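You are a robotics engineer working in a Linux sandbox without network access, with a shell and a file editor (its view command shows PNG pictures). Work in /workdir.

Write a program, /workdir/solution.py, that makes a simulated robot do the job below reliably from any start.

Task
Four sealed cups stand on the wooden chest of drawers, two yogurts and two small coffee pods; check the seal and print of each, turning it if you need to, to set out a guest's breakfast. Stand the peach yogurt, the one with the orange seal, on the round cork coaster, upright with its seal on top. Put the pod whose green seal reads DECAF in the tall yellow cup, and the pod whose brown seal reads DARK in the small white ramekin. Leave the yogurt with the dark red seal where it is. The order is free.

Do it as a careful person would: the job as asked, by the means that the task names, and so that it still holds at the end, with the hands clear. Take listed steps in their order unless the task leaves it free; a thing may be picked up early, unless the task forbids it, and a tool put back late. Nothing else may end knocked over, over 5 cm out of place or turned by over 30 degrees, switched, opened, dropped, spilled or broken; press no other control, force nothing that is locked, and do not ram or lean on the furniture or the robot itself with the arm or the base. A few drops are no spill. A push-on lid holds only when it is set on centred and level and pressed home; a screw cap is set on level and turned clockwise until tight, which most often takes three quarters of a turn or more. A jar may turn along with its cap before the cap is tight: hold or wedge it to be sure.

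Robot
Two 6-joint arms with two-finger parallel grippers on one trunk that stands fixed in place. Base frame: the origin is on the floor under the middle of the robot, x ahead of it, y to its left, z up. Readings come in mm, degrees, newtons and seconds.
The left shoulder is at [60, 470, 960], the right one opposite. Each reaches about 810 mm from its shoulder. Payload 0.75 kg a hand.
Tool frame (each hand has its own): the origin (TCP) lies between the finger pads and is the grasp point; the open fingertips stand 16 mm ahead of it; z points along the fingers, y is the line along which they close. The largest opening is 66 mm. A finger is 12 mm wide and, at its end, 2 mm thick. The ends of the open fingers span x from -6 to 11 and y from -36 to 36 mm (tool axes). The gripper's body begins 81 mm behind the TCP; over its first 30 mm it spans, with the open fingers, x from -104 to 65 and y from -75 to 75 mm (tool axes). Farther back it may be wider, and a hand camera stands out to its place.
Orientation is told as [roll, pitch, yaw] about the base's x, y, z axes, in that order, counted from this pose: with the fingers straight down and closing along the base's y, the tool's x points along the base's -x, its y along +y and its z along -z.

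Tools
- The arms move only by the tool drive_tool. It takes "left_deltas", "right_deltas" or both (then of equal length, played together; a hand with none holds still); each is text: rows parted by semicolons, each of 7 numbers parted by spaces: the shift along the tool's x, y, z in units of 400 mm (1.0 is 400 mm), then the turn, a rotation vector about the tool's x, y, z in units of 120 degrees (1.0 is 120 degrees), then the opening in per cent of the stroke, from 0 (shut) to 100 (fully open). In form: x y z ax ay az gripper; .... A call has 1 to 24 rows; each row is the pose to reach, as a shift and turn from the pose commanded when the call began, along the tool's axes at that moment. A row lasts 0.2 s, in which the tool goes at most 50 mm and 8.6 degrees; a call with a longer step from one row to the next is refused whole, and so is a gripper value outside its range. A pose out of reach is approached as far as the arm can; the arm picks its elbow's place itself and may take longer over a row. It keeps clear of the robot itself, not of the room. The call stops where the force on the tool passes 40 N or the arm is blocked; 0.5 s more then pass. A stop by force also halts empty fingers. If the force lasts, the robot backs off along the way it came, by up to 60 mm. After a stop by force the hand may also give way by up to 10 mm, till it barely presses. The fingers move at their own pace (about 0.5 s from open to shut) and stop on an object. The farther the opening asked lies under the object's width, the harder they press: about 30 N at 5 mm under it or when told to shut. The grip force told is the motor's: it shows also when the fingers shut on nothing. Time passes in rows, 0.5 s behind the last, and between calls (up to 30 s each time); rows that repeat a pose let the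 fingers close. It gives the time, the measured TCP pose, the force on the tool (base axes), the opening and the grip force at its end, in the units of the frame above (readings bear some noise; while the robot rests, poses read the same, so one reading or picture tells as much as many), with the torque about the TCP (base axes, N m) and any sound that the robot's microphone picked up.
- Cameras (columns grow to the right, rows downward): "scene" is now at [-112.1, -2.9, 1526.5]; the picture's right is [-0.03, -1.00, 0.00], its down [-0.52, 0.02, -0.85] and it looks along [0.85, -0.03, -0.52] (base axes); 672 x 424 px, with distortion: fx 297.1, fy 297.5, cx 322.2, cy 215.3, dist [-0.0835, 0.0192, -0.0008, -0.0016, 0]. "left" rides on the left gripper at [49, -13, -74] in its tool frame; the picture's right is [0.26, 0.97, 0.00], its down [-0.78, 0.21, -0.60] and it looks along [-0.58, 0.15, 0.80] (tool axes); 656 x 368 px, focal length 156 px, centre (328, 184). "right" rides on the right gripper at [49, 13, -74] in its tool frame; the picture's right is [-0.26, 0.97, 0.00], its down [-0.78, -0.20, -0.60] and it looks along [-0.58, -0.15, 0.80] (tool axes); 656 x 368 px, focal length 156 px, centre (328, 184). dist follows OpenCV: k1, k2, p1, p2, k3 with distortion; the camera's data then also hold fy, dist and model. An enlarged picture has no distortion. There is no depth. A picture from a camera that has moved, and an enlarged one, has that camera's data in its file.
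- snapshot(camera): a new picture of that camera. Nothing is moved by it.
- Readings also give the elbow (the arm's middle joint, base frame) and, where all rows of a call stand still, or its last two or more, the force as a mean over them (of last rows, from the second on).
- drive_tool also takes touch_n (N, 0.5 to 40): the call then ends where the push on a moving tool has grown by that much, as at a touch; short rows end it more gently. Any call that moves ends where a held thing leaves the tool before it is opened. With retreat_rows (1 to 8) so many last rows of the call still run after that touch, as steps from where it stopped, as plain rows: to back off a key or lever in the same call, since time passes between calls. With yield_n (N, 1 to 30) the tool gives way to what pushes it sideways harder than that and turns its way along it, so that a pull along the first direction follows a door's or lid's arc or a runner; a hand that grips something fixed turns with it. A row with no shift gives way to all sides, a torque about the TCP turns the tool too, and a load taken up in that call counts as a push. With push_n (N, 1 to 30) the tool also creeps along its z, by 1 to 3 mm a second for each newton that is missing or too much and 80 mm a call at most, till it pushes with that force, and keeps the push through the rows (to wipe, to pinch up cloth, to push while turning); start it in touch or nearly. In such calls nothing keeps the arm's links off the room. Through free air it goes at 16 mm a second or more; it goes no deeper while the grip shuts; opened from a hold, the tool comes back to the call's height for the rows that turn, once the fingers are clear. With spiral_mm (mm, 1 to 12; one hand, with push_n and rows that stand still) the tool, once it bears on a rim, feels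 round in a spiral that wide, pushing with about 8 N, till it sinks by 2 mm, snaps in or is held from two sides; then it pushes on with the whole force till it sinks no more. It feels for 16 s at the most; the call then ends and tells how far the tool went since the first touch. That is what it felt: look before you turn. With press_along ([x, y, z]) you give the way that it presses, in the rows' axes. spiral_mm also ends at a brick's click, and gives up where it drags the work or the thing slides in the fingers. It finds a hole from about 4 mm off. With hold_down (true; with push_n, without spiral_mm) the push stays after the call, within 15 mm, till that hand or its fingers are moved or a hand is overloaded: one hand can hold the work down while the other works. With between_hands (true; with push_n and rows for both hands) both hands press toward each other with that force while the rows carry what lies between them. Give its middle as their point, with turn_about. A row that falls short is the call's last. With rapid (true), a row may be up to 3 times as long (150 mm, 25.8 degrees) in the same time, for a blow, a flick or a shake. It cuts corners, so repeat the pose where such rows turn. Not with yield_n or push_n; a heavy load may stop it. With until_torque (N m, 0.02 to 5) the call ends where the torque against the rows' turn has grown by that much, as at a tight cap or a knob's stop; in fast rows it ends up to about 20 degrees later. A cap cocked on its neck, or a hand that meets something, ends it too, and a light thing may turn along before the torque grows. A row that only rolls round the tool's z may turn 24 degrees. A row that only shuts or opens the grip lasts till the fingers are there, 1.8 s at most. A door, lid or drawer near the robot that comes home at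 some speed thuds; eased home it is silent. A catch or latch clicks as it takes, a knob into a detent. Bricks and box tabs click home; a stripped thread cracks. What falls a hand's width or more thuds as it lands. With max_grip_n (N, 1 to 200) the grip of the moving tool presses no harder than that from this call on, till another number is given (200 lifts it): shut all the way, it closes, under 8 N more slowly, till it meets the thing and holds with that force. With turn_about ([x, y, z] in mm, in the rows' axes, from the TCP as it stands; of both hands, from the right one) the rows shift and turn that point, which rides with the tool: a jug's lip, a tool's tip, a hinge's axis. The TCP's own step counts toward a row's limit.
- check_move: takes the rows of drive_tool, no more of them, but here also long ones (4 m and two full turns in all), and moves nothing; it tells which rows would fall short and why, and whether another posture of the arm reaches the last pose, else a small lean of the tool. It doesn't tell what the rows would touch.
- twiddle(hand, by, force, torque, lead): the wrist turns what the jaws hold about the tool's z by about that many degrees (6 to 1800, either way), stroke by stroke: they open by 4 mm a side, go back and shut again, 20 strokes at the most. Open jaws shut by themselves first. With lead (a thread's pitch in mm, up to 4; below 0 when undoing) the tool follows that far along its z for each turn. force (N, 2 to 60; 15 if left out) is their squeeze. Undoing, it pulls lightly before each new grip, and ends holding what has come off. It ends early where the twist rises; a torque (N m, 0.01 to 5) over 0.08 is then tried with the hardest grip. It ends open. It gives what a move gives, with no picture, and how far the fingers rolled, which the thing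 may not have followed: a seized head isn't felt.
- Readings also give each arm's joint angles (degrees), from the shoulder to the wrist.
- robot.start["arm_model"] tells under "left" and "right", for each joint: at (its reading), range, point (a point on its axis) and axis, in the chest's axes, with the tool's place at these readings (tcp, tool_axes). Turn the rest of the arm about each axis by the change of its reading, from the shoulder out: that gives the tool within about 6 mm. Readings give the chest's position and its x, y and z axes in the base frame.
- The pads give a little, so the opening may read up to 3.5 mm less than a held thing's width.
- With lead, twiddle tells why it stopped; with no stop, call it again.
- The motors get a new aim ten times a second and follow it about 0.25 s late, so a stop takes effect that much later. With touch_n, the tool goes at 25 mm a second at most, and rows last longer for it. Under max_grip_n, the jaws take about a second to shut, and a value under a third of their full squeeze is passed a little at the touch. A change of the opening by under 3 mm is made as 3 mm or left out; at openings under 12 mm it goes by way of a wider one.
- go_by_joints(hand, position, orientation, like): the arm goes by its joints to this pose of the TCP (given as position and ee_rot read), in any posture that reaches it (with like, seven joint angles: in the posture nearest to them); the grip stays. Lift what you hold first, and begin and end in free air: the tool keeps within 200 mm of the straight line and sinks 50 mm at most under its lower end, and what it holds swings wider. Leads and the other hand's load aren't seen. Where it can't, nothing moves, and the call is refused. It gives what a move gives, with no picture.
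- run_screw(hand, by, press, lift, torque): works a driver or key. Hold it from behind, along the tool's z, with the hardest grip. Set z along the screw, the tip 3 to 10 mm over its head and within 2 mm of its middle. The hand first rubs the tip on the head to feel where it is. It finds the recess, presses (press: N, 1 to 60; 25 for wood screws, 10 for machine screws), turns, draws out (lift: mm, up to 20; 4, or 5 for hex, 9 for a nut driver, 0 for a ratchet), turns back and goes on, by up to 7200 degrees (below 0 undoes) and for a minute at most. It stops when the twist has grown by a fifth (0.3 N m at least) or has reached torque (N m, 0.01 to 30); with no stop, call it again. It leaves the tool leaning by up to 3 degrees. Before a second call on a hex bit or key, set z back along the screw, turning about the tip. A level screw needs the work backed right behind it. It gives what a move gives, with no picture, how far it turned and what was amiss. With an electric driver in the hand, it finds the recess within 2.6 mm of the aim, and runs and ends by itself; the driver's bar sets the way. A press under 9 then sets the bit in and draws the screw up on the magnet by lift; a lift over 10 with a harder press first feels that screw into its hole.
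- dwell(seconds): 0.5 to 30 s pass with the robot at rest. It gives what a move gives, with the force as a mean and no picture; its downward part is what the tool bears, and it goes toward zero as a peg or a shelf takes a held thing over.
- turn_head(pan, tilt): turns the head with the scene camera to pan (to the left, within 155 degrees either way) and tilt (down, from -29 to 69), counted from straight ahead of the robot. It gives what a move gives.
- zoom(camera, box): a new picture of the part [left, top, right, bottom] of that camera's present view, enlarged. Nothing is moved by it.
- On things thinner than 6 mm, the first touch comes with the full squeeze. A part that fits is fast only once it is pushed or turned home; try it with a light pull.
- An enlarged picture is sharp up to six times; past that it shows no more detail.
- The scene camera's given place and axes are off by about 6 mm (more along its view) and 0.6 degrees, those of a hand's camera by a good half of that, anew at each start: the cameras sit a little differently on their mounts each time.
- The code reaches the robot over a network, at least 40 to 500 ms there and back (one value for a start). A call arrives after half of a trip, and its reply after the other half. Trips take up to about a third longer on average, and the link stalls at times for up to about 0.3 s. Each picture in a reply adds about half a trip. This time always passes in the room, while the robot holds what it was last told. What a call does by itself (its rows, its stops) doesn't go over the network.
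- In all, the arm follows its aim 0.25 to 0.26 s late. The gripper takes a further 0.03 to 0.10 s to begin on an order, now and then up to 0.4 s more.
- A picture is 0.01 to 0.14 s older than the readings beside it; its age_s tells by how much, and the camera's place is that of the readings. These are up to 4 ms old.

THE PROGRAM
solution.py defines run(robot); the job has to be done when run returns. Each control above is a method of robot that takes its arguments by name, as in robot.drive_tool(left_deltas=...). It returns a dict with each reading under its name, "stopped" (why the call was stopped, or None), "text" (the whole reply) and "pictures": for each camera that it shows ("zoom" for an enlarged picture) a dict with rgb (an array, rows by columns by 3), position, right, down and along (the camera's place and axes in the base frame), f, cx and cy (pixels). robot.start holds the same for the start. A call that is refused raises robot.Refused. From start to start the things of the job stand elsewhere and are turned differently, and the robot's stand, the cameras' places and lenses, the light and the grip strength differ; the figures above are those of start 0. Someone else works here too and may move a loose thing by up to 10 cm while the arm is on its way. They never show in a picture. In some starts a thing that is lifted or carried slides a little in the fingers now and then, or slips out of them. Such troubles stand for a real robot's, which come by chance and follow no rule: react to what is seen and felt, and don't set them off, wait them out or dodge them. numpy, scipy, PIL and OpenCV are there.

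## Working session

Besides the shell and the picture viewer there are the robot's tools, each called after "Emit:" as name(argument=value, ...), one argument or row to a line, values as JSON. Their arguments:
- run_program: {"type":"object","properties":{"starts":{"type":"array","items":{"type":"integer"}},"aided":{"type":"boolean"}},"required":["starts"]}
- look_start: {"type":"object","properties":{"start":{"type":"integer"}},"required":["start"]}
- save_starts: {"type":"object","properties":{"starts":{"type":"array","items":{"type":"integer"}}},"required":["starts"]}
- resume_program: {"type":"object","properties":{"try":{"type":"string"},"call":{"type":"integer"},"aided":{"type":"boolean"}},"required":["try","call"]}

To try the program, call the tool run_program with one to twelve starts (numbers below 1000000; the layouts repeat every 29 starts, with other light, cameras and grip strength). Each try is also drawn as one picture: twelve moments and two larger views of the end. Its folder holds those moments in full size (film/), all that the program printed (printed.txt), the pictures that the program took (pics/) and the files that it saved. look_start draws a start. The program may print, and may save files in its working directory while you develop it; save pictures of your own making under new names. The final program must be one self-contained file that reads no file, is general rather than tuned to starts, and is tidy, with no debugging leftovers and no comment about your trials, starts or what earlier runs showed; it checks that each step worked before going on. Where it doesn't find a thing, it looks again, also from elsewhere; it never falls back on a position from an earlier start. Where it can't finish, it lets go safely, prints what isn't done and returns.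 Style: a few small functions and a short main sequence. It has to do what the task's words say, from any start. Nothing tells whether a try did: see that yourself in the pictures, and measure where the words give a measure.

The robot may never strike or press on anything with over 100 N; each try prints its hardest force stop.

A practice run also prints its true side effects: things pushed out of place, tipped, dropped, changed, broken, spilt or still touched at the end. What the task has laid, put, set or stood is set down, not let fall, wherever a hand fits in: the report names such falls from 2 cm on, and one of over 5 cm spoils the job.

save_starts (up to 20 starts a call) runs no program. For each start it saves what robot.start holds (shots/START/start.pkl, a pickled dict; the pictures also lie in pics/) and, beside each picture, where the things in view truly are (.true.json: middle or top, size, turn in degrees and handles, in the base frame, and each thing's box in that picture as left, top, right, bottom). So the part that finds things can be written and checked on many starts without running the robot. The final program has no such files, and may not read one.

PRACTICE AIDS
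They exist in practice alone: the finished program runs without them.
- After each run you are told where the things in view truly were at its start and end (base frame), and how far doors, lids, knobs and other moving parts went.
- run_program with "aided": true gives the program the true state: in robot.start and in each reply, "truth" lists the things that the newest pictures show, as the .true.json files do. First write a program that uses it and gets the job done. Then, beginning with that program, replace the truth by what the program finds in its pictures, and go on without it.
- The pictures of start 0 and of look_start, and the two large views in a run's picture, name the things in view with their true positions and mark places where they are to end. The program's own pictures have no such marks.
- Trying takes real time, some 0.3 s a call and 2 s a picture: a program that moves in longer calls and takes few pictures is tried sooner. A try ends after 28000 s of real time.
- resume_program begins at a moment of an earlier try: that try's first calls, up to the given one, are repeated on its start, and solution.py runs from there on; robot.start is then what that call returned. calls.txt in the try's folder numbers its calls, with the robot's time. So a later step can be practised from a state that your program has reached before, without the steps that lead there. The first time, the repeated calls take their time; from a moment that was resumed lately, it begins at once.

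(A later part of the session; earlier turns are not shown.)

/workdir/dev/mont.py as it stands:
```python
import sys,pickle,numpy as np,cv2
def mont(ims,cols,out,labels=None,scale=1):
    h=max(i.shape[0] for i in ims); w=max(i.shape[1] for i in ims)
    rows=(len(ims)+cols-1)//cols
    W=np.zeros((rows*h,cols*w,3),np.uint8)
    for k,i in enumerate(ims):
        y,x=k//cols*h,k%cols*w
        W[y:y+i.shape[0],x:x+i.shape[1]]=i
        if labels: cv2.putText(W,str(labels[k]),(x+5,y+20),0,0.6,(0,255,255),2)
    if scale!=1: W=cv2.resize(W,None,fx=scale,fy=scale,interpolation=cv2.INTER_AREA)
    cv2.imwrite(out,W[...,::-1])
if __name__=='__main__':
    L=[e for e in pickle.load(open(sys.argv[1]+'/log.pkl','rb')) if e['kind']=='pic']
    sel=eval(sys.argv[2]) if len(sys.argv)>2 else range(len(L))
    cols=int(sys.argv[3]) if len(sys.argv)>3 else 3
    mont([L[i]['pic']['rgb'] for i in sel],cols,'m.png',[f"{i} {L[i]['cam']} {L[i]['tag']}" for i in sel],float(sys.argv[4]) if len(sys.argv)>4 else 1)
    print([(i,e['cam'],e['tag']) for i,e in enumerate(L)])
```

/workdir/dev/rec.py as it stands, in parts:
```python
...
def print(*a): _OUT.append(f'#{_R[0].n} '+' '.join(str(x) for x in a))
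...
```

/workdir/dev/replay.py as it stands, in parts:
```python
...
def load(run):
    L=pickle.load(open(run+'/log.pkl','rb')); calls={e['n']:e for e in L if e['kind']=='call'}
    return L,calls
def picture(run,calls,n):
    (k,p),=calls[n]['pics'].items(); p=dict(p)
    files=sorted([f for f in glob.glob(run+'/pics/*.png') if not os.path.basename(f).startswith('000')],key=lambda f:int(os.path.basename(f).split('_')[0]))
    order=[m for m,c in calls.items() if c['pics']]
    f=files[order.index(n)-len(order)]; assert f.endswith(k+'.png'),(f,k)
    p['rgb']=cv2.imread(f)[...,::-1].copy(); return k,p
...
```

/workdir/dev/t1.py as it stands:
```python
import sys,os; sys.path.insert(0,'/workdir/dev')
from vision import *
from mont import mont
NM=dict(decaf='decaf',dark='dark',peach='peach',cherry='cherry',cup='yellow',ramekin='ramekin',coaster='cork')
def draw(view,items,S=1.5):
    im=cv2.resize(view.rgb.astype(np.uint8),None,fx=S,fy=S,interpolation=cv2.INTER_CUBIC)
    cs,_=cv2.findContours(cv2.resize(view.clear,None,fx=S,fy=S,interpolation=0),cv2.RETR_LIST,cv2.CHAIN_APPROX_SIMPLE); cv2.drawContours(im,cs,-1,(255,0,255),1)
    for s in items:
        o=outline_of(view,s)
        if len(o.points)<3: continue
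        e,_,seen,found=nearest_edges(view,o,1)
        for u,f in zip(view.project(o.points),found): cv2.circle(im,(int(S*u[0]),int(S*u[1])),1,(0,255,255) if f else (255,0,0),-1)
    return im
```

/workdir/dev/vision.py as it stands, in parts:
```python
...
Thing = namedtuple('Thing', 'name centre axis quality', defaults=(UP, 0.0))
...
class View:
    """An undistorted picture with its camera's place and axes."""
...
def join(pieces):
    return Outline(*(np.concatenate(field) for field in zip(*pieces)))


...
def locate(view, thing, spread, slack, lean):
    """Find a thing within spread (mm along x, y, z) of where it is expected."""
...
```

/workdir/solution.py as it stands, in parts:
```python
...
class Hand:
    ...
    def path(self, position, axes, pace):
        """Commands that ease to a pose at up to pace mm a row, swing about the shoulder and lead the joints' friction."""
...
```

Emit:
run_program(
  starts=[2007,2008,2009,2029,2039,2040,2041,2042,2043],
)

```text
start 2007: the program ran to its end; ended at 188 s after 105 calls; force stops 0; side effects: none; picture: runs/021_start2007/film.png
truly, at the start (base frame, mm): peach yogurt cup middle [360.0, 80.0, 1033.0], turned 90.0 degrees; cork coaster middle [373.0, 180.0, 1004.0], turned 90.0 degrees; decaf coffee pod middle [352.0, 349.0, 1021.0], turned 173.0 degrees; yellow child cup middle [543.0, 62.0, 1043.0], turned 150.0 degrees; dark coffee pod middle [362.0, -129.0, 1021.0], turned 178.0 degrees; ramekin middle [381.0, -25.0, 1021.0], turned 2.0 degrees; orange napkin middle [528.0, 229.0, 1001.0], its own corners [[389.0, 370.0, 1001.0], [386.0, 100.0, 1001.0], [659.0, 92.0, 1001.0], [662.0, 363.0, 1001.0]], 100% lying open; pantry right door middle [305.0, 766.0, 1044.0], turned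 to 0.0 degrees (shut 0.0, open 100.0); cherry yogurt cup middle [500.0, -100.0, 1033.0], turned 90.0 degrees
truly, at the end (base frame, mm): peach yogurt cup middle [371.0, 177.0, 1039.0], turned 90.0 degrees; cork coaster middle [373.0, 180.0, 1004.0], turned 90.0 degrees; yellow child cup middle [547.0, 66.0, 1043.0], turned 152.0 degrees; dark coffee pod middle [382.0, -23.0, 1027.0], turned -175.0 degrees; ramekin middle [381.0, -25.0, 1021.0], turned 2.0 degrees; orange napkin middle [528.0, 229.0, 1001.0], its own corners [[389.0, 370.0, 1001.0], [386.0, 100.0, 1001.0], [659.0, 92.0, 1001.0], [662.0, 363.0, 1001.0]], 100% lying open; cherry yogurt cup middle [500.0, -100.0, 1033.0], turned 90.0 degrees; pantry right door middle [305.0, 766.0, 1044.0], turned to 0.0 degrees (shut 0.0, open 100.0); blue napkin middle [528.0, -111.0, 1000.0], its own corners [[389.0, 31.0, 1001.0], [386.0, -240.0, 1001.0], [659.0, -248.0, 1002.0], [662.0, 23.0, 1002.0]], 100% lying open
truly, parts that move: pantry right door turns from 0 (shut) to 100 (open) degrees: 0 at the start, 0 to 0 on the way, 0 at the end; linen chest top drawer slides from 0 (shut) to 280 (open) mm: 0 at the start, 0 to 0 on the way, 0 at the end; linen chest second drawer slides from 0 (shut) to 280 (open) mm: -0 at the start, -0 to -0 on the way, -0 at the end

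start 2008: the program ran to its end; ended at 183 s after 106 calls; force stops 0; side effects: none; picture: runs/021_start2008/film.png
truly, at the start (base frame, mm): peach yogurt cup middle [360.0, 80.0, 1033.0], turned 90.0 degrees; cork coaster middle [373.0, 180.0, 1004.0], turned 90.0 degrees; decaf coffee pod middle [349.0, 280.0, 1021.0], turned 71.0 degrees; yellow child cup middle [490.0, 40.0, 1043.0], turned 92.0 degrees; dark coffee pod middle [344.0, -128.0, 1021.0], turned -160.0 degrees; ramekin middle [370.0, -20.0, 1021.0], turned 90.0 degrees; orange napkin middle [528.0, 229.0, 1001.0], its own corners [[389.0, 370.0, 1001.0], [386.0, 100.0, 1001.0], [659.0, 92.0, 1001.0], [662.0, 363.0, 1001.0]], 100% lying open; pantry right door middle [305.0, 766.0, 1044.0], turned to 0.0 degrees (shut 0.0, open 100.0); cherry yogurt cup middle [500.0, -100.0, 1033.0], turned 90.0 degrees
truly, at the end (base frame, mm): peach yogurt cup middle [372.0, 179.0, 1039.0], turned 94.0 degrees; cork coaster middle [372.0, 180.0, 1004.0], turned 89.0 degrees; yellow child cup middle [490.0, 35.0, 1043.0], turned 94.0 degrees; dark coffee pod middle [368.0, -22.0, 1026.0], turned -155.0 degrees; ramekin middle [370.0, -20.0, 1021.0], turned 90.0 degrees; orange napkin middle [528.0, 229.0, 1001.0], its own corners [[389.0, 370.0, 1001.0], [386.0, 100.0, 1001.0], [659.0, 92.0, 1001.0], [662.0, 363.0, 1001.0]], 100% lying open; cherry yogurt cup middle [500.0, -100.0, 1033.0], turned 90.0 degrees; pantry right door middle [305.0, 766.0, 1044.0], turned to 0.0 degrees (shut 0.0, open 100.0); blue napkin middle [528.0, -111.0, 1000.0], its own corners [[389.0, 31.0, 1001.0], [386.0, -240.0, 1001.0], [659.0, -248.0, 1002.0], [662.0, 23.0, 1002.0]], 100% lying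 open
truly, parts that move: pantry right door turns from 0 (shut) to 100 (open) degrees: 0 at the start, 0 to 0 on the way, 0 at the end; linen chest top drawer slides from 0 (shut) to 280 (open) mm: 0 at the start, 0 to 0 on the way, 0 at the end; linen chest second drawer slides from 0 (shut) to 280 (open) mm: -0 at the start, -0 to -0 on the way, -0 at the end

start 2009: the program ran to its end; ended at 184 s after 106 calls; force stops 0; side effects: none; picture: runs/021_start2009/film.png
truly, at the start (base frame, mm): peach yogurt cup middle [360.0, 80.0, 1033.0], turned 90.0 degrees; cork coaster middle [373.0, 180.0, 1004.0], turned 90.0 degrees; decaf coffee pod middle [353.0, 280.0, 1021.0], turned -152.0 degrees; yellow child cup middle [576.0, 27.0, 1043.0], turned -131.0 degrees; dark coffee pod middle [347.0, -110.0, 1021.0], turned 113.0 degrees; ramekin middle [370.0, -20.0, 1021.0], turned 90.0 degrees; orange napkin middle [528.0, 229.0, 1001.0], its own corners [[389.0, 370.0, 1001.0], [386.0, 100.0, 1001.0], [659.0, 92.0, 1001.0], [662.0, 363.0, 1001.0]], 100% lying open; pantry right door middle [305.0, 766.0, 1044.0], turned to 0.0 degrees (shut 0.0, open 100.0); cherry yogurt cup middle [500.0, -100.0, 1033.0], turned 90.0 degrees
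truly, at the end (base frame, mm): peach yogurt cup middle [373.0, 180.0, 1039.0], turned 91.0 degrees; cork coaster middle [373.0, 180.0, 1003.0], turned 90.0 degrees; yellow child cup middle [578.0, 26.0, 1043.0], turned -129.0 degrees; dark coffee pod middle [373.0, -23.0, 1026.0], turned 117.0 degrees; ramekin middle [370.0, -20.0, 1021.0], turned 90.0 degrees; orange napkin middle [528.0, 229.0, 1001.0], its own corners [[389.0, 370.0, 1001.0], [386.0, 100.0, 1001.0], [659.0, 92.0, 1001.0], [662.0, 363.0, 1001.0]], 100% lying open; cherry yogurt cup middle [500.0, -100.0, 1033.0], turned 90.0 degrees; pantry right door middle [305.0, 766.0, 1044.0], turned to 0.0 degrees (shut 0.0, open 100.0); blue napkin middle [528.0, -111.0, 1000.0], its own corners [[389.0, 31.0, 1001.0], [386.0, -240.0, 1001.0], [659.0, -248.0, 1002.0], [662.0, 23.0, 1002.0]], 100% lying open
truly, parts that move: pantry right door turns from 0 (shut) to 100 (open) degrees: 0 at the start, 0 to 0 on the way, 0 at the end; linen chest top drawer slides from 0 (shut) to 280 (open) mm: 0 at the start, 0 to 0 on the way, 0 at the end; linen chest second drawer slides from 0 (shut) to 280 (open) mm: -0 at the start, -0 to -0 on the way, -0 at the end

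start 2029: the program ran to its end; ended at 200 s after 104 calls; force stops 0; side effects: none; picture: runs/021_start2029/film.png
truly, at the start (base frame, mm): peach yogurt cup middle [360.0, 80.0, 1033.0], turned 90.0 degrees; cork coaster middle [358.0, 202.0, 1003.0], turned -99.0 degrees; decaf coffee pod middle [341.0, 304.0, 1021.0], turned -49.0 degrees; yellow child cup middle [563.0, 69.0, 1043.0], turned 54.0 degrees; dark coffee pod middle [353.0, -187.0, 1021.0], turned 101.0 degrees; ramekin middle [378.0, -39.0, 1021.0], turned 34.0 degrees; orange napkin middle [528.0, 229.0, 1001.0], its own corners [[389.0, 370.0, 1001.0], [386.0, 100.0, 1001.0], [659.0, 92.0, 1001.0], [662.0, 363.0, 1001.0]], 100% lying open; pantry right door middle [305.0, 766.0, 1044.0], turned to 0.0 degrees (shut 0.0, open 100.0); cherry yogurt cup middle [500.0, -100.0, 1033.0], turned 90.0 degrees
truly, at the end (base frame, mm): peach yogurt cup middle [358.0, 205.0, 1039.0], turned 92.0 degrees; cork coaster middle [358.0, 202.0, 1003.0], turned -98.0 degrees; yellow child cup middle [563.0, 68.0, 1043.0], turned 53.0 degrees; dark coffee pod middle [379.0, -40.0, 1026.0], turned 111.0 degrees; ramekin middle [378.0, -39.0, 1021.0], turned 34.0 degrees; orange napkin middle [528.0, 229.0, 1001.0], its own corners [[389.0, 371.0, 1001.0], [386.0, 100.0, 1001.0], [659.0, 92.0, 1001.0], [662.0, 363.0, 1001.0]], 100% lying open; cherry yogurt cup middle [500.0, -100.0, 1033.0], turned 90.0 degrees; blue napkin middle [528.0, -111.0, 1000.0], its own corners [[389.0, 31.0, 1001.0], [386.0, -240.0, 1001.0], [659.0, -248.0, 1002.0], [662.0, 23.0, 1002.0]], 100% lying open; pantry right door middle [305.0, 766.0, 1044.0], turned to 0.0 degrees (shut 0.0, open 100.0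)
truly, parts that move: pantry right door turns from 0 (shut) to 100 (open) degrees: 0 at the start, 0 to 0 on the way, 0 at the end; linen chest top drawer slides from 0 (shut) to 280 (open) mm: 0 at the start, 0 to 0 on the way, 0 at the end; linen chest second drawer slides from 0 (shut) to 280 (open) mm: -0 at the start, -0 to -0 on the way, -0 at the end

start 2039: the program ran to its end; ended at 186 s after 105 calls; force stops 0; side effects: none; picture: runs/021_start2039/film.png
truly, at the start (base frame, mm): peach yogurt cup middle [360.0, 80.0, 1033.0], turned 90.0 degrees; cork coaster middle [371.0, 197.0, 1004.0], turned 93.0 degrees; decaf coffee pod middle [362.0, 302.0, 1021.0], turned -1.0 degrees; yellow child cup middle [491.0, 79.0, 1043.0], turned 72.0 degrees; dark coffee pod middle [338.0, -108.0, 1021.0], turned 80.0 degrees; ramekin middle [370.0, -20.0, 1021.0], turned 90.0 degrees; orange napkin middle [528.0, 229.0, 1001.0], its own corners [[389.0, 371.0, 1001.0], [386.0, 100.0, 1001.0], [659.0, 92.0, 1001.0], [662.0, 363.0, 1001.0]], 100% lying open; pantry right door middle [305.0, 766.0, 1044.0], turned to 0.0 degrees (shut 0.0, open 100.0); cherry yogurt cup middle [500.0, -100.0, 1033.0], turned 90.0 degrees
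truly, at the end (base frame, mm): peach yogurt cup middle [369.0, 197.0, 1039.0], turned 94.0 degrees; cork coaster middle [369.0, 197.0, 1003.0], turned 92.0 degrees; yellow child cup middle [489.0, 78.0, 1043.0], turned 70.0 degrees; dark coffee pod middle [371.0, -19.0, 1026.0], turned 83.0 degrees; ramekin middle [370.0, -20.0, 1021.0], turned 90.0 degrees; orange napkin middle [528.0, 229.0, 1001.0], its own corners [[389.0, 370.0, 1001.0], [386.0, 100.0, 1001.0], [659.0, 92.0, 1001.0], [662.0, 363.0, 1001.0]], 100% lying open; cherry yogurt cup middle [500.0, -100.0, 1033.0], turned 90.0 degrees; pantry right door middle [305.0, 766.0, 1044.0], turned to 0.0 degrees (shut 0.0, open 100.0); blue napkin middle [528.0, -111.0, 1000.0], its own corners [[389.0, 31.0, 1001.0], [386.0, -240.0, 1001.0], [659.0, -248.0, 1002.0], [662.0, 23.0, 1002.0]], 100% lying open
truly, parts that move: pantry right door turns from 0 (shut) to 100 (open) degrees: 0 at the start, 0 to 0 on the way, 0 at the end; linen chest top drawer slides from 0 (shut) to 280 (open) mm: 0 at the start, 0 to 0 on the way, 0 at the end; linen chest second drawer slides from 0 (shut) to 280 (open) mm: -0 at the start, -0 to -0 on the way, -0 at the end

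start 2040: the program ran to its end; ended at 190 s after 106 calls; force stops 0; side effects: none; picture: runs/021_start2040/film.png
truly, at the start (base frame, mm): peach yogurt cup middle [360.0, 80.0, 1033.0], turned 90.0 degrees; cork coaster middle [355.0, 185.0, 1003.0], turned -173.0 degrees; decaf coffee pod middle [349.0, 276.0, 1021.0], turned -88.0 degrees; yellow child cup middle [605.0, 71.0, 1043.0], turned -14.0 degrees; dark coffee pod middle [346.0, -183.0, 1021.0], turned -146.0 degrees; ramekin middle [371.0, -51.0, 1021.0], turned 56.0 degrees; orange napkin middle [528.0, 229.0, 1001.0], its own corners [[389.0, 371.0, 1001.0], [386.0, 100.0, 1001.0], [659.0, 92.0, 1001.0], [662.0, 363.0, 1001.0]], 100% lying open; pantry right door middle [305.0, 766.0, 1044.0], turned to 0.0 degrees (shut 0.0, open 100.0); cherry yogurt cup middle [500.0, -100.0, 1033.0], turned 90.0 degrees
truly, at the end (base frame, mm): peach yogurt cup middle [355.0, 186.0, 1039.0], turned 78.0 degrees; cork coaster middle [355.0, 184.0, 1003.0], turned -173.0 degrees; yellow child cup middle [604.0, 75.0, 1043.0], turned -15.0 degrees; dark coffee pod middle [368.0, -59.0, 1026.0], turned -139.0 degrees; ramekin middle [371.0, -51.0, 1021.0], turned 57.0 degrees; orange napkin middle [528.0, 229.0, 1001.0], its own corners [[389.0, 370.0, 1001.0], [386.0, 100.0, 1001.0], [659.0, 92.0, 1001.0], [662.0, 363.0, 1001.0]], 100% lying open; cherry yogurt cup middle [500.0, -100.0, 1033.0], turned 90.0 degrees; pantry right door middle [305.0, 766.0, 1044.0], turned to 0.0 degrees (shut 0.0, open 100.0); blue napkin middle [528.0, -111.0, 1000.0], its own corners [[389.0, 31.0, 1001.0], [386.0, -240.0, 1001.0], [659.0, -248.0, 1002.0], [662.0, 23.0, 1002.0]], 100%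 lying open
truly, parts that move: pantry right door turns from 0 (shut) to 100 (open) degrees: 0 at the start, 0 to 0 on the way, 0 at the end; linen chest top drawer slides from 0 (shut) to 280 (open) mm: 0 at the start, 0 to 0 on the way, 0 at the end; linen chest second drawer slides from 0 (shut) to 280 (open) mm: -0 at the start, -0 to -0 on the way, -0 at the end

start 2041: the program ran to its end; ended at 192 s after 107 calls; force stops 0; side effects: none; picture: runs/021_start2041/film.png
truly, at the start (base frame, mm): peach yogurt cup middle [386.0, 74.0, 1033.0], turned -3.0 degrees; cork coaster middle [373.0, 180.0, 1004.0], turned 90.0 degrees; decaf coffee pod middle [353.0, 314.0, 1021.0], turned -70.0 degrees; yellow child cup middle [579.0, 34.0, 1043.0], turned 137.0 degrees; dark coffee pod middle [341.0, -149.0, 1021.0], turned 92.0 degrees; ramekin middle [371.0, -52.0, 1021.0], turned 137.0 degrees; orange napkin middle [528.0, 229.0, 1001.0], its own corners [[389.0, 371.0, 1001.0], [386.0, 100.0, 1000.0], [659.0, 92.0, 1001.0], [662.0, 363.0, 1001.0]], 100% lying open; pantry right door middle [305.0, 766.0, 1044.0], turned to 0.0 degrees (shut 0.0, open 100.0); cherry yogurt cup middle [500.0, -100.0, 1033.0], turned 90.0 degrees
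truly, at the end (base frame, mm): peach yogurt cup middle [366.0, 187.0, 1039.0], turned -21.0 degrees; cork coaster middle [373.0, 179.0, 1004.0], turned 90.0 degrees; yellow child cup middle [579.0, 35.0, 1043.0], turned 137.0 degrees; dark coffee pod middle [371.0, -54.0, 1026.0], turned 96.0 degrees; ramekin middle [372.0, -53.0, 1021.0], turned 137.0 degrees; orange napkin middle [528.0, 229.0, 1001.0], its own corners [[389.0, 371.0, 1001.0], [386.0, 100.0, 1001.0], [659.0, 92.0, 1001.0], [662.0, 363.0, 1001.0]], 100% lying open; cherry yogurt cup middle [500.0, -100.0, 1033.0], turned 90.0 degrees; blue napkin middle [528.0, -111.0, 1000.0], its own corners [[389.0, 31.0, 1001.0], [386.0, -240.0, 1001.0], [659.0, -248.0, 1002.0], [662.0, 23.0, 1002.0]], 100% lying open; pantry right door middle [305.0, 766.0, 1044.0], turned to 0.0 degrees (shut 0.0, open 100.0)
truly, parts that move: pantry right door turns from 0 (shut) to 100 (open) degrees: 0 at the start, 0 to 0 on the way, 0 at the end; linen chest top drawer slides from 0 (shut) to 280 (open) mm: 0 at the start, 0 to 0 on the way, 0 at the end; linen chest second drawer slides from 0 (shut) to 280 (open) mm: -0 at the start, -0 to -0 on the way, -0 at the end

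start 2042: the program ran to its end; ended at 202 s after 104 calls; force stops 0; side effects: none; picture: runs/021_start2042/film.png
truly, at the start (base frame, mm): peach yogurt cup middle [360.0, 80.0, 1033.0], turned 90.0 degrees; cork coaster middle [373.0, 180.0, 1004.0], turned 90.0 degrees; decaf coffee pod middle [350.0, 313.0, 1021.0], turned 101.0 degrees; yellow child cup middle [472.0, 87.0, 1043.0], turned 100.0 degrees; dark coffee pod middle [356.0, -133.0, 1021.0], turned -12.0 degrees; ramekin middle [370.0, -20.0, 1021.0], turned 90.0 degrees; orange napkin middle [528.0, 229.0, 1001.0], its own corners [[389.0, 371.0, 1001.0], [386.0, 100.0, 1001.0], [659.0, 92.0, 1001.0], [662.0, 363.0, 1001.0]], 100% lying open; pantry right door middle [305.0, 766.0, 1044.0], turned to 0.0 degrees (shut 0.0, open 100.0); cherry yogurt cup middle [500.0, -100.0, 1033.0], turned 90.0 degrees
truly, at the end (base frame, mm): peach yogurt cup middle [373.0, 183.0, 1039.0], turned 92.0 degrees; cork coaster middle [372.0, 180.0, 1004.0], turned 89.0 degrees; decaf coffee pod middle [472.0, 89.0, 1027.0], turned 80.0 degrees; yellow child cup middle [472.0, 90.0, 1043.0], turned 102.0 degrees; dark coffee pod middle [374.0, -20.0, 1026.0], turned -5.0 degrees; ramekin middle [370.0, -20.0, 1021.0], turned 90.0 degrees; orange napkin middle [528.0, 229.0, 1001.0], its own corners [[389.0, 370.0, 1001.0], [387.0, 101.0, 1001.0], [659.0, 92.0, 1001.0], [662.0, 363.0, 1001.0]], 100% lying open; cherry yogurt cup middle [500.0, -100.0, 1033.0], turned 90.0 degrees; pantry right door middle [305.0, 766.0, 1044.0], turned to 0.0 degrees (shut 0.0, open 100.0); blue napkin middle [528.0, -111.0, 1000.0], its own corners [[389.0, 31.0, 1001.0], [386.0, -240.0, 1001.0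], [659.0, -248.0, 1002.0], [662.0, 23.0, 1002.0]], 100% lying open
truly, parts that move: pantry right door turns from 0 (shut) to 100 (open) degrees: 0 at the start, 0 to 0 on the way, 0 at the end; linen chest top drawer slides from 0 (shut) to 280 (open) mm: 0 at the start, 0 to 0 on the way, 0 at the end; linen chest second drawer slides from 0 (shut) to 280 (open) mm: -0 at the start, -0 to -0 on the way, -0 at the end

start 2043: the program ran to its end; ended at 216 s after 107 calls; force stops 0; side effects: none; picture: runs/021_start2043/film.png
truly, at the start (base frame, mm): peach yogurt cup middle [360.0, 80.0, 1033.0], turned 90.0 degrees; cork coaster middle [375.0, 236.0, 1004.0], turned -5.0 degrees; decaf coffee pod middle [347.0, 336.0, 1021.0], turned 173.0 degrees; yellow child cup middle [518.0, 87.0, 1043.0], turned 161.0 degrees; dark coffee pod middle [342.0, -107.0, 1021.0], turned -179.0 degrees; ramekin middle [370.0, -20.0, 1021.0], turned 90.0 degrees; orange napkin middle [528.0, 229.0, 1001.0], its own corners [[389.0, 371.0, 1001.0], [386.0, 100.0, 1001.0], [659.0, 92.0, 1001.0], [662.0, 363.0, 1001.0]], 100% lying open; pantry right door middle [305.0, 766.0, 1044.0], turned to 0.0 degrees (shut 0.0, open 100.0); cherry yogurt cup middle [500.0, -100.0, 1033.0], turned 90.0 degrees
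truly, at the end (base frame, mm): peach yogurt cup middle [368.0, 236.0, 1039.0], turned 111.0 degrees; cork coaster middle [375.0, 236.0, 1004.0], turned -5.0 degrees; yellow child cup middle [517.0, 85.0, 1043.0], turned 161.0 degrees; dark coffee pod middle [374.0, -22.0, 1026.0], turned -169.0 degrees; ramekin middle [372.0, -22.0, 1021.0], turned 91.0 degrees; orange napkin middle [528.0, 229.0, 1001.0], its own corners [[389.0, 371.0, 1001.0], [386.0, 100.0, 1001.0], [659.0, 92.0, 1001.0], [662.0, 363.0, 1001.0]], 100% lying open; cherry yogurt cup middle [500.0, -100.0, 1033.0], turned 90.0 degrees; pantry right door middle [305.0, 766.0, 1044.0], turned to 0.0 degrees (shut 0.0, open 100.0); blue napkin middle [528.0, -111.0, 1000.0], its own corners [[389.0, 31.0, 1001.0], [386.0, -240.0, 1001.0], [659.0, -248.0, 1002.0], [662.0, 23.0, 1002.0]], 100% lying open
truly, parts that move: pantry right door turns from 0 (shut) to 100 (open) degrees: 0 at the start, 0 to 0 on the way, 0 at the end; linen chest top drawer slides from 0 (shut) to 280 (open) mm: 0 at the start, 0 to 0 on the way, 0 at the end; linen chest second drawer slides from 0 (shut) to 280 (open) mm: -0 at the start, -0 to -0 on the way, -0 at the end
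```

```bash
cd /workdir && cmp solution.py dev/final_v8.py && cmp solution.py runs/021_start2043/solution.py && cmp solution.py runs/020_start2023/solution.py && echo same; cat runs/02[01]*/printed.txt | grep -v '^$'; python3 - <<'E'
import sys,glob,os; sys.path.insert(0,'/workdir/dev')
import cv2,numpy as np
from mont import mont
num=lambda f:int(os.path.basename(f).split('_')[0])
ims=[];lab=[]
for d in sorted(glob.glob('runs/02[01]_*')):
    z=sorted(glob.glob(d+'/pics/*_zoom.png'),key=num)[-2]
    l=[f for f in sorted(glob.glob(d+'/pics/*_left.png'),key=num) if num(f)>0][4]
    a=cv2.imread(l)[:260,200:460,::-1]; b=cv2.imread(z)[...,::-1]
    ims.append(np.concatenate([cv2.resize(a,(220,220)),cv2.resize(b,(350,220),interpolation=cv2.INTER_AREA)],1)); lab.append(d.split('start')[-1])
mont(ims,3,'/workdir/m.png',lab)
E
```

```text
same
```

View /workdir/m.png

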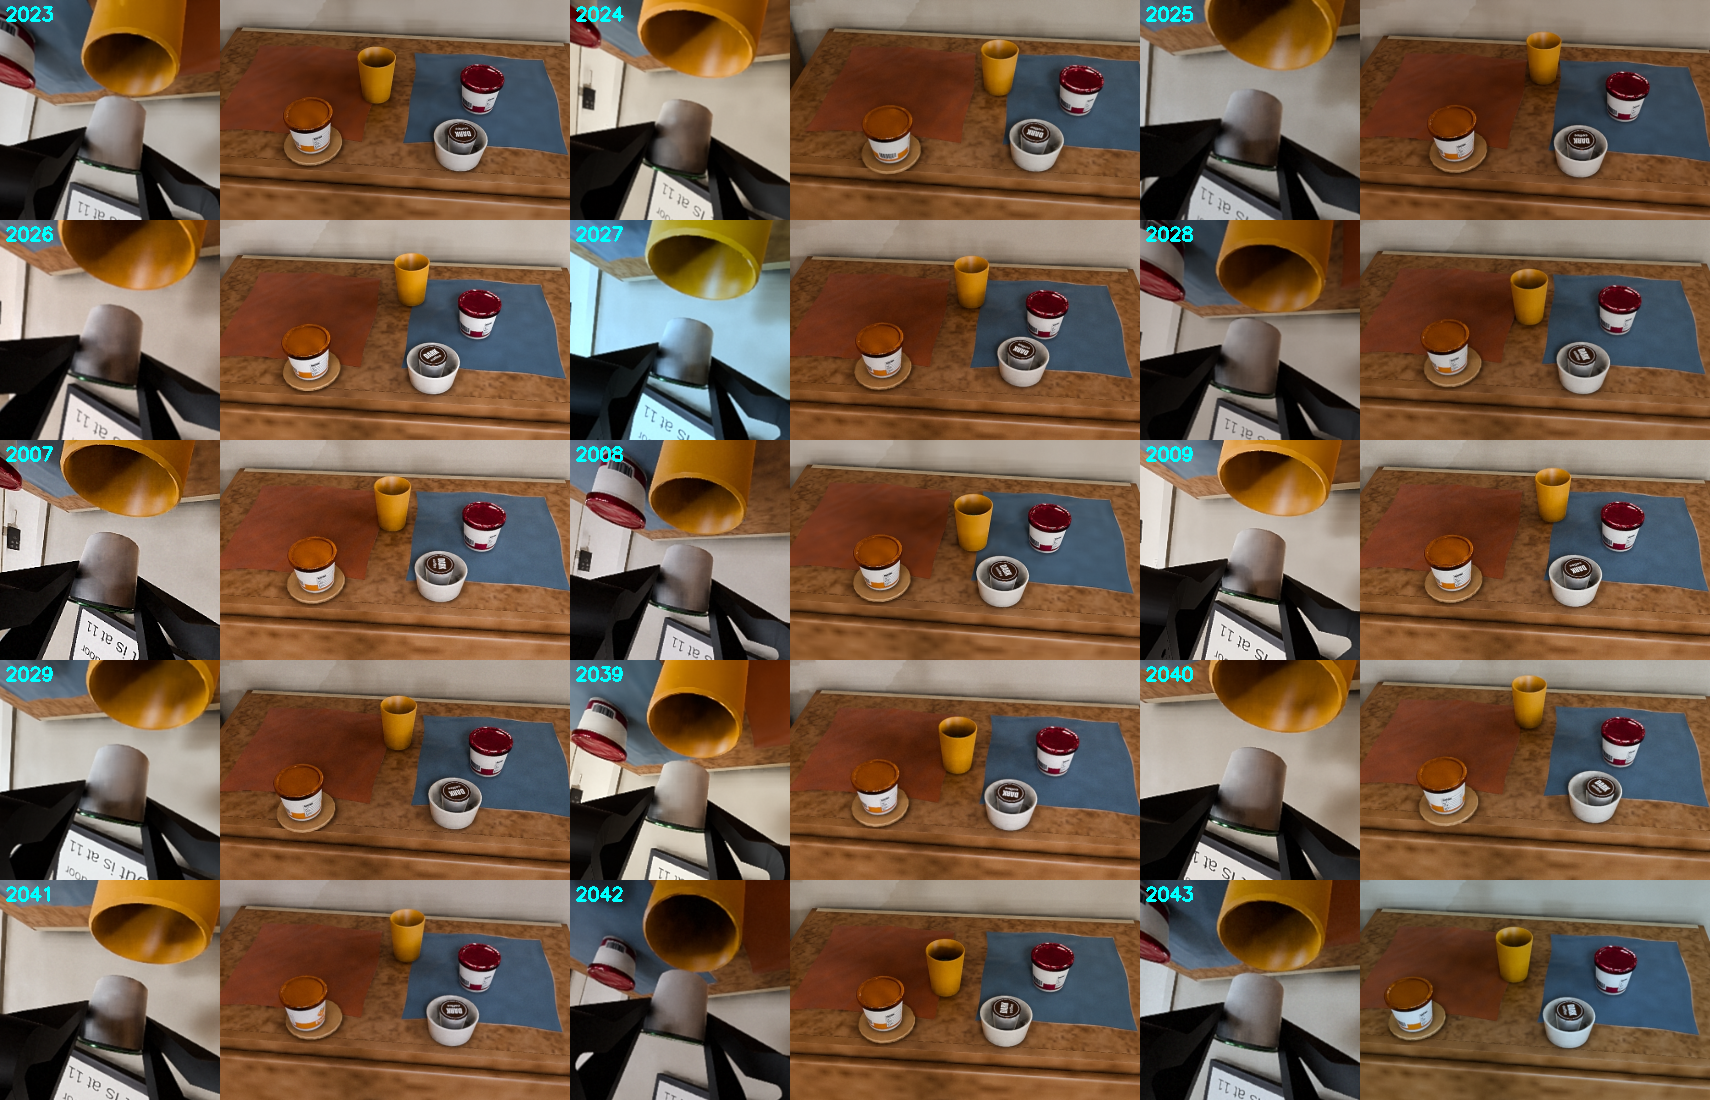

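```bash
cd /workdir && python3 - <<'E'
import sys,glob,os; sys.path.insert(0,'/workdir/dev')
import cv2,numpy as np
from mont import mont
num=lambda f:int(os.path.basename(f).split('_')[0])
d='runs/020_start2027'
fs=sorted(glob.glob(d+'/pics/*_left.png'),key=num)
mont([cv2.resize(cv2.imread(f)[...,::-1],(437,245),interpolation=cv2.INTER_AREA) for f in fs[:12]],4,'/workdir/m.png',[os.path.basename(f) for f in fs[:12]])
rows=[]
for d in sorted(glob.glob('runs/01[1-9]_*')+glob.glob('runs/02*')):
    fs=[f for f in sorted(glob.glob(d+'/pics/*_left.png'),key=num) if num(f)>0]
    if len(fs)<5: continue
    a=cv2.imread(fs[4])[...,::-1].astype(float)[110:180,380:450].reshape(-1,3); m=np.median(a,0)
    rows.append((round(m[2]/m[0],2),round(m[1]/m[0],2),d[-4:].lstrip('tar')))
print(sorted(rows))
E
```

```text
[(np.float64(0.07), np.float64(0.39), '1072'), (np.float64(0.15), np.float64(0.43), '1071'), (np.float64(0.17), np.float64(0.45), '1071'), (np.float64(0.22), np.float64(0.46), '1064'), (np.float64(0.28), np.float64(0.57), '2010'), (np.float64(0.3), np.float64(0.57), '2013'), (np.float64(0.32), np.float64(0.53), '1066'), (np.float64(0.38), np.float64(0.67), '1065'), (np.float64(0.39), np.float64(0.55), '1064'), (np.float64(0.42), np.float64(0.67), '2016'), (np.float64(0.46), np.float64(0.65), '1066'), (np.float64(0.47), np.float64(0.7), '1059'), (np.float64(0.47), np.float64(0.72), '1072'), (np.float64(0.51), np.float64(0.64), '1063'), (np.float64(0.67), np.float64(0.83), '7'), (np.float64(0.74), np.float64(0.87), '1056'), (np.float64(0.81), np.float64(0.91), '2042'), (np.float64(0.82), np.float64(0.9), '2004'), (np.float64(0.83), np.float64(0.91), '2003'), (np.float64(0.83), np.float64(0.93), '2039'), (np.float64(0.84), np.float64(0.91), '2026'), (np.float64(0.84), np.float64(0.91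), '26'), (np.float64(0.84), np.float64(0.93), '2024'), (np.float64(0.85), np.float64(0.92), '2028'), (np.float64(0.85), np.float64(0.93), '2040'), (np.float64(0.86), np.float64(0.92), '4'), (np.float64(0.86), np.float64(0.93), '1058'), (np.float64(0.87), np.float64(0.93), '2014'), (np.float64(0.87), np.float64(0.93), '8'), (np.float64(0.87), np.float64(0.94), '1057'), (np.float64(0.87), np.float64(0.94), '2041'), (np.float64(0.87), np.float64(0.94), '24'), (np.float64(0.88), np.float64(0.93), '1060'), (np.float64(0.88), np.float64(0.95), '18'), (np.float64(0.88), np.float64(0.95), '18'), (np.float64(0.88), np.float64(0.95), '2005'), (np.float64(0.89), np.float64(0.94), '2006'), (np.float64(0.89), np.float64(0.94), '2009'), (np.float64(0.89), np.float64(0.95), '2002'), (np.float64(0.89), np.float64(0.95), '2015'), (np.float64(0.89), np.float64(0.95), '2018'), (np.float64(0.89), np.float64(0.95), '2019'), (np.float64(0.89), np.float64(0.95), '25'), (np.float64(0.9), np.float64(0.94), '2007'), (np.float64(0.9), np.float64(0.95), '1053'), (np.float64(0.9), np.float64(0.95), '2022'), (np.float64(0.9), np.float64(0.96), '2012'), (np.float64(0.91), np.float64(0.94), '2008'), (np.float64(0.91), np.float64(0.96), '1054'), (np.float64(0.91), np.float64(0.96), '1061'), (np.float64(0.91), np.float64(0.96), '2001'), (np.float64(0.91), np.float64(0.96), '2011'), (np.float64(0.91), np.float64(0.96), '2021'), (np.float64(0.91), np.float64(0.96), '2025'), (np.float64(0.91), np.float64(0.97), '2029'), (np.float64(0.92), np.float64(0.96), '11'), (np.float64(0.92), np.float64(0.96), '2017'), (np.float64(0.92), np.float64(0.96), '2023'), (np.float64(0.94), np.float64(0.96), '23'), (np.float64(0.97), np.float64(0.99), '2020'), (np.float64(0.98), np.float64(1.0), '2043'), (np.float64(1.0), np.float64(0.95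), '1065'), (np.float64(1.39), np.float64(1.26), '2027')]
```

View /workdir/m.png

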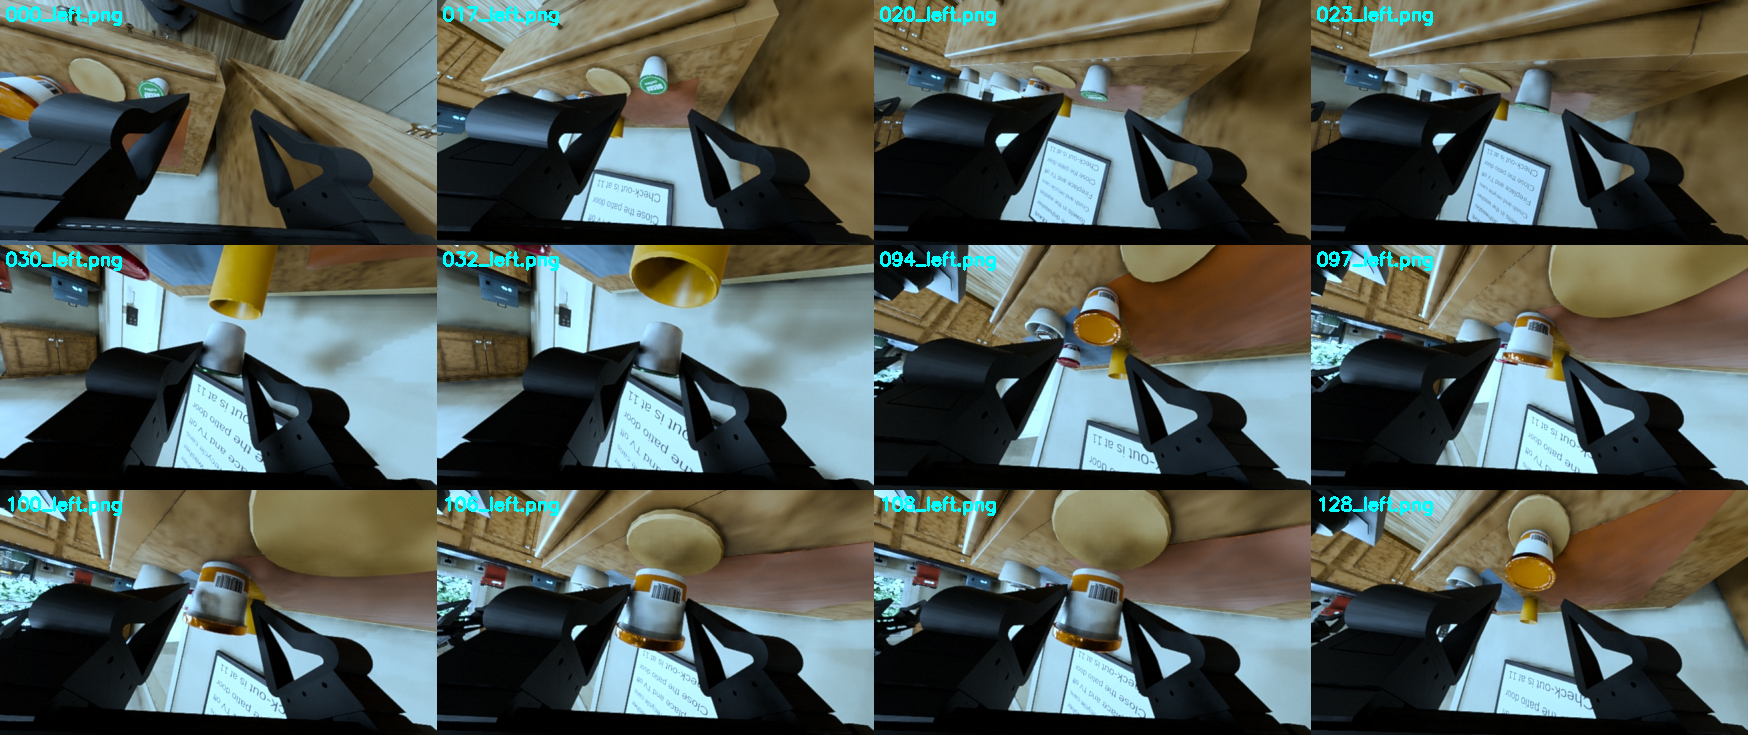

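Emit:
save_starts(
  starts=[5000,5001,5002,5003,5004,5005,5006,5007,5008,5009,5010,5011,5012,5013,5014,5015,5016,5017,5018,5019],
)

```text
shots/5000: start.pkl, pics/000_scene.true.json, pics/000_right.true.json, pics/000_left.true.json
shots/5001: start.pkl, pics/000_scene.true.json, pics/000_right.true.json, pics/000_left.true.json
shots/5002: start.pkl, pics/000_scene.true.json, pics/000_right.true.json, pics/000_left.true.json
shots/5003: start.pkl, pics/000_scene.true.json, pics/000_right.true.json, pics/000_left.true.json
shots/5004: start.pkl, pics/000_scene.true.json, pics/000_right.true.json, pics/000_left.true.json
shots/5005: start.pkl, pics/000_scene.true.json, pics/000_right.true.json, pics/000_left.true.json
shots/5006: start.pkl, pics/000_scene.true.json, pics/000_right.true.json, pics/000_left.true.json
shots/5007: start.pkl, pics/000_scene.true.json, pics/000_right.true.json, pics/000_left.true.json
shots/5008: start.pkl, pics/000_scene.true.json, pics/000_right.true.json, pics/000_left.true.json
shots/5009: start.pkl, pics/000_scene.true.json, pics/000_right.true.json, pics/000_left.true.json
shots/5010: start.pkl, pics/000_scene.true.json, pics/000_right.true.json, pics/000_left.true.json
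shots/5011: start.pkl, pics/000_scene.true.json, pics/000_right.true.json, pics/000_left.true.json
shots/5012: start.pkl, pics/000_scene.true.json, pics/000_right.true.json, pics/000_left.true.json
shots/5013: start.pkl, pics/000_scene.true.json, pics/000_right.true.json, pics/000_left.true.json
shots/5014: start.pkl, pics/000_scene.true.json, pics/000_right.true.json, pics/000_left.true.json
shots/5015: start.pkl, pics/000_scene.true.json, pics/000_right.true.json, pics/000_left.true.json
shots/5016: start.pkl, pics/000_scene.true.json, pics/000_right.true.json, pics/000_left.true.json
shots/5017: start.pkl, pics/000_scene.true.json, pics/000_right.true.json, pics/000_left.true.json
shots/5018: start.pkl, pics/000_scene.true.json, pics/000_right.true.json, pics/000_left.true.json
shots/5019: start.pkl, pics/000_scene.true.json, pics/000_right.true.json, pics/000_left.true.json
```

```bash
cd /workdir && cat > dev/evalcast.py <<'E'
import sys; sys.path.insert(0,'/workdir/dev')
from replay import *
import vision
CASTS=[(1,1,1),(.76,1,1.17),(.66,1,1.27),(1.15,1,.82)]
runs=sorted(sum([glob.glob(a) for a in sys.argv[1:]],[]))
res={}
for run in runs:
    L,calls=load(run)
    for e in L:
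        if e['kind']!='locate' or not 0<e['spread'][0]<50: continue
        k,p=picture(run,calls,e['n'])
        for c in CASTS:
            q=dict(p); q['rgb']=np.clip(p['rgb']*np.array(c),0,255).astype(np.uint8)
            v=View(q,e['position'],e['axes']); v.clear=np.unpackbits(e['clear'])[:v.clear.size].reshape(v.clear.shape).copy()
            s=locate(v,Thing(*e['thing']),e['spread'],e['slack'],e['lean'])
            res.setdefault(c,{}).setdefault(s.name,[]).append((s.quality,np.linalg.norm(s.centre-e['out'][1])))
for c,r in res.items():
    print(c,' | '.join(f"{n[:4]} q{np.min(np.array(v)[:,0]):.2f}/{np.mean(np.array(v)[:,0]):.2f} e{np.max(np.array(v)[:,1]):.1f}" for n,v in r.items()))
E
time python3 dev/evalcast.py 'runs/018_start201[5-9]'
```

```text
(1, 1, 1) deca q0.63/0.83 e0.0 | cup q0.86/0.92 e0.0 | dark q0.64/0.84 e0.0 | rame q0.85/0.90 e0.0 | peac q0.73/0.83 e0.0 | coas q0.91/0.95 e0.0
(0.76, 1, 1.17) deca q0.34/0.67 e5.9 | cup q0.84/0.90 e1.8 | dark q0.00/0.07 e64.3 | rame q0.60/0.83 e1.1 | peac q0.42/0.63 e28.1 | coas q0.86/0.96 e2.6
(0.66, 1, 1.27) deca q0.07/0.29 e35.7 | cup q0.83/0.90 e3.3 | dark q0.00/0.00 e13.3 | rame q0.00/0.00 e44.3 | peac q0.00/0.31 e24.6 | coas q0.00/0.20 e47.5
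(1.15, 1, 0.82) deca q0.00/0.60 e1.2 | cup q0.82/0.90 e2.0 | dark q0.63/0.74 e11.3 | rame q0.00/0.11 e4.9 | peac q0.00/0.37 e51.7 | coas q0.87/0.95 e1.6
real	1m10.284s
user	1m7.329s
sys	0m1.472s
```

```bash
cd /workdir && python3 - <<'E'
import sys,glob,os; sys.path.insert(0,'/workdir/dev')
import cv2,numpy as np
from mont import mont
ds={}
for d in sorted(glob.glob('shots/*'))+sorted(glob.glob('runs/0*')):
    n=d.split('start')[-1].split('/')[-1]
    if all(os.path.exists(f'{d}/pics/000_{c}.png') for c in('left','scene','right')): ds.setdefault(n,d)
print(len(ds))
ims=[];lab=[]
for n,d in ds.items():
    ims.append(np.concatenate([cv2.resize(cv2.imread(f'{d}/pics/000_{c}.png')[...,::-1],(84,56),interpolation=cv2.INTER_AREA) for c in('left','scene','right')]+[np.zeros((56,4,3),np.uint8)],1)); lab.append(n)
mont(ims,7,'/workdir/m.png',lab)
E
```

```text
108
```

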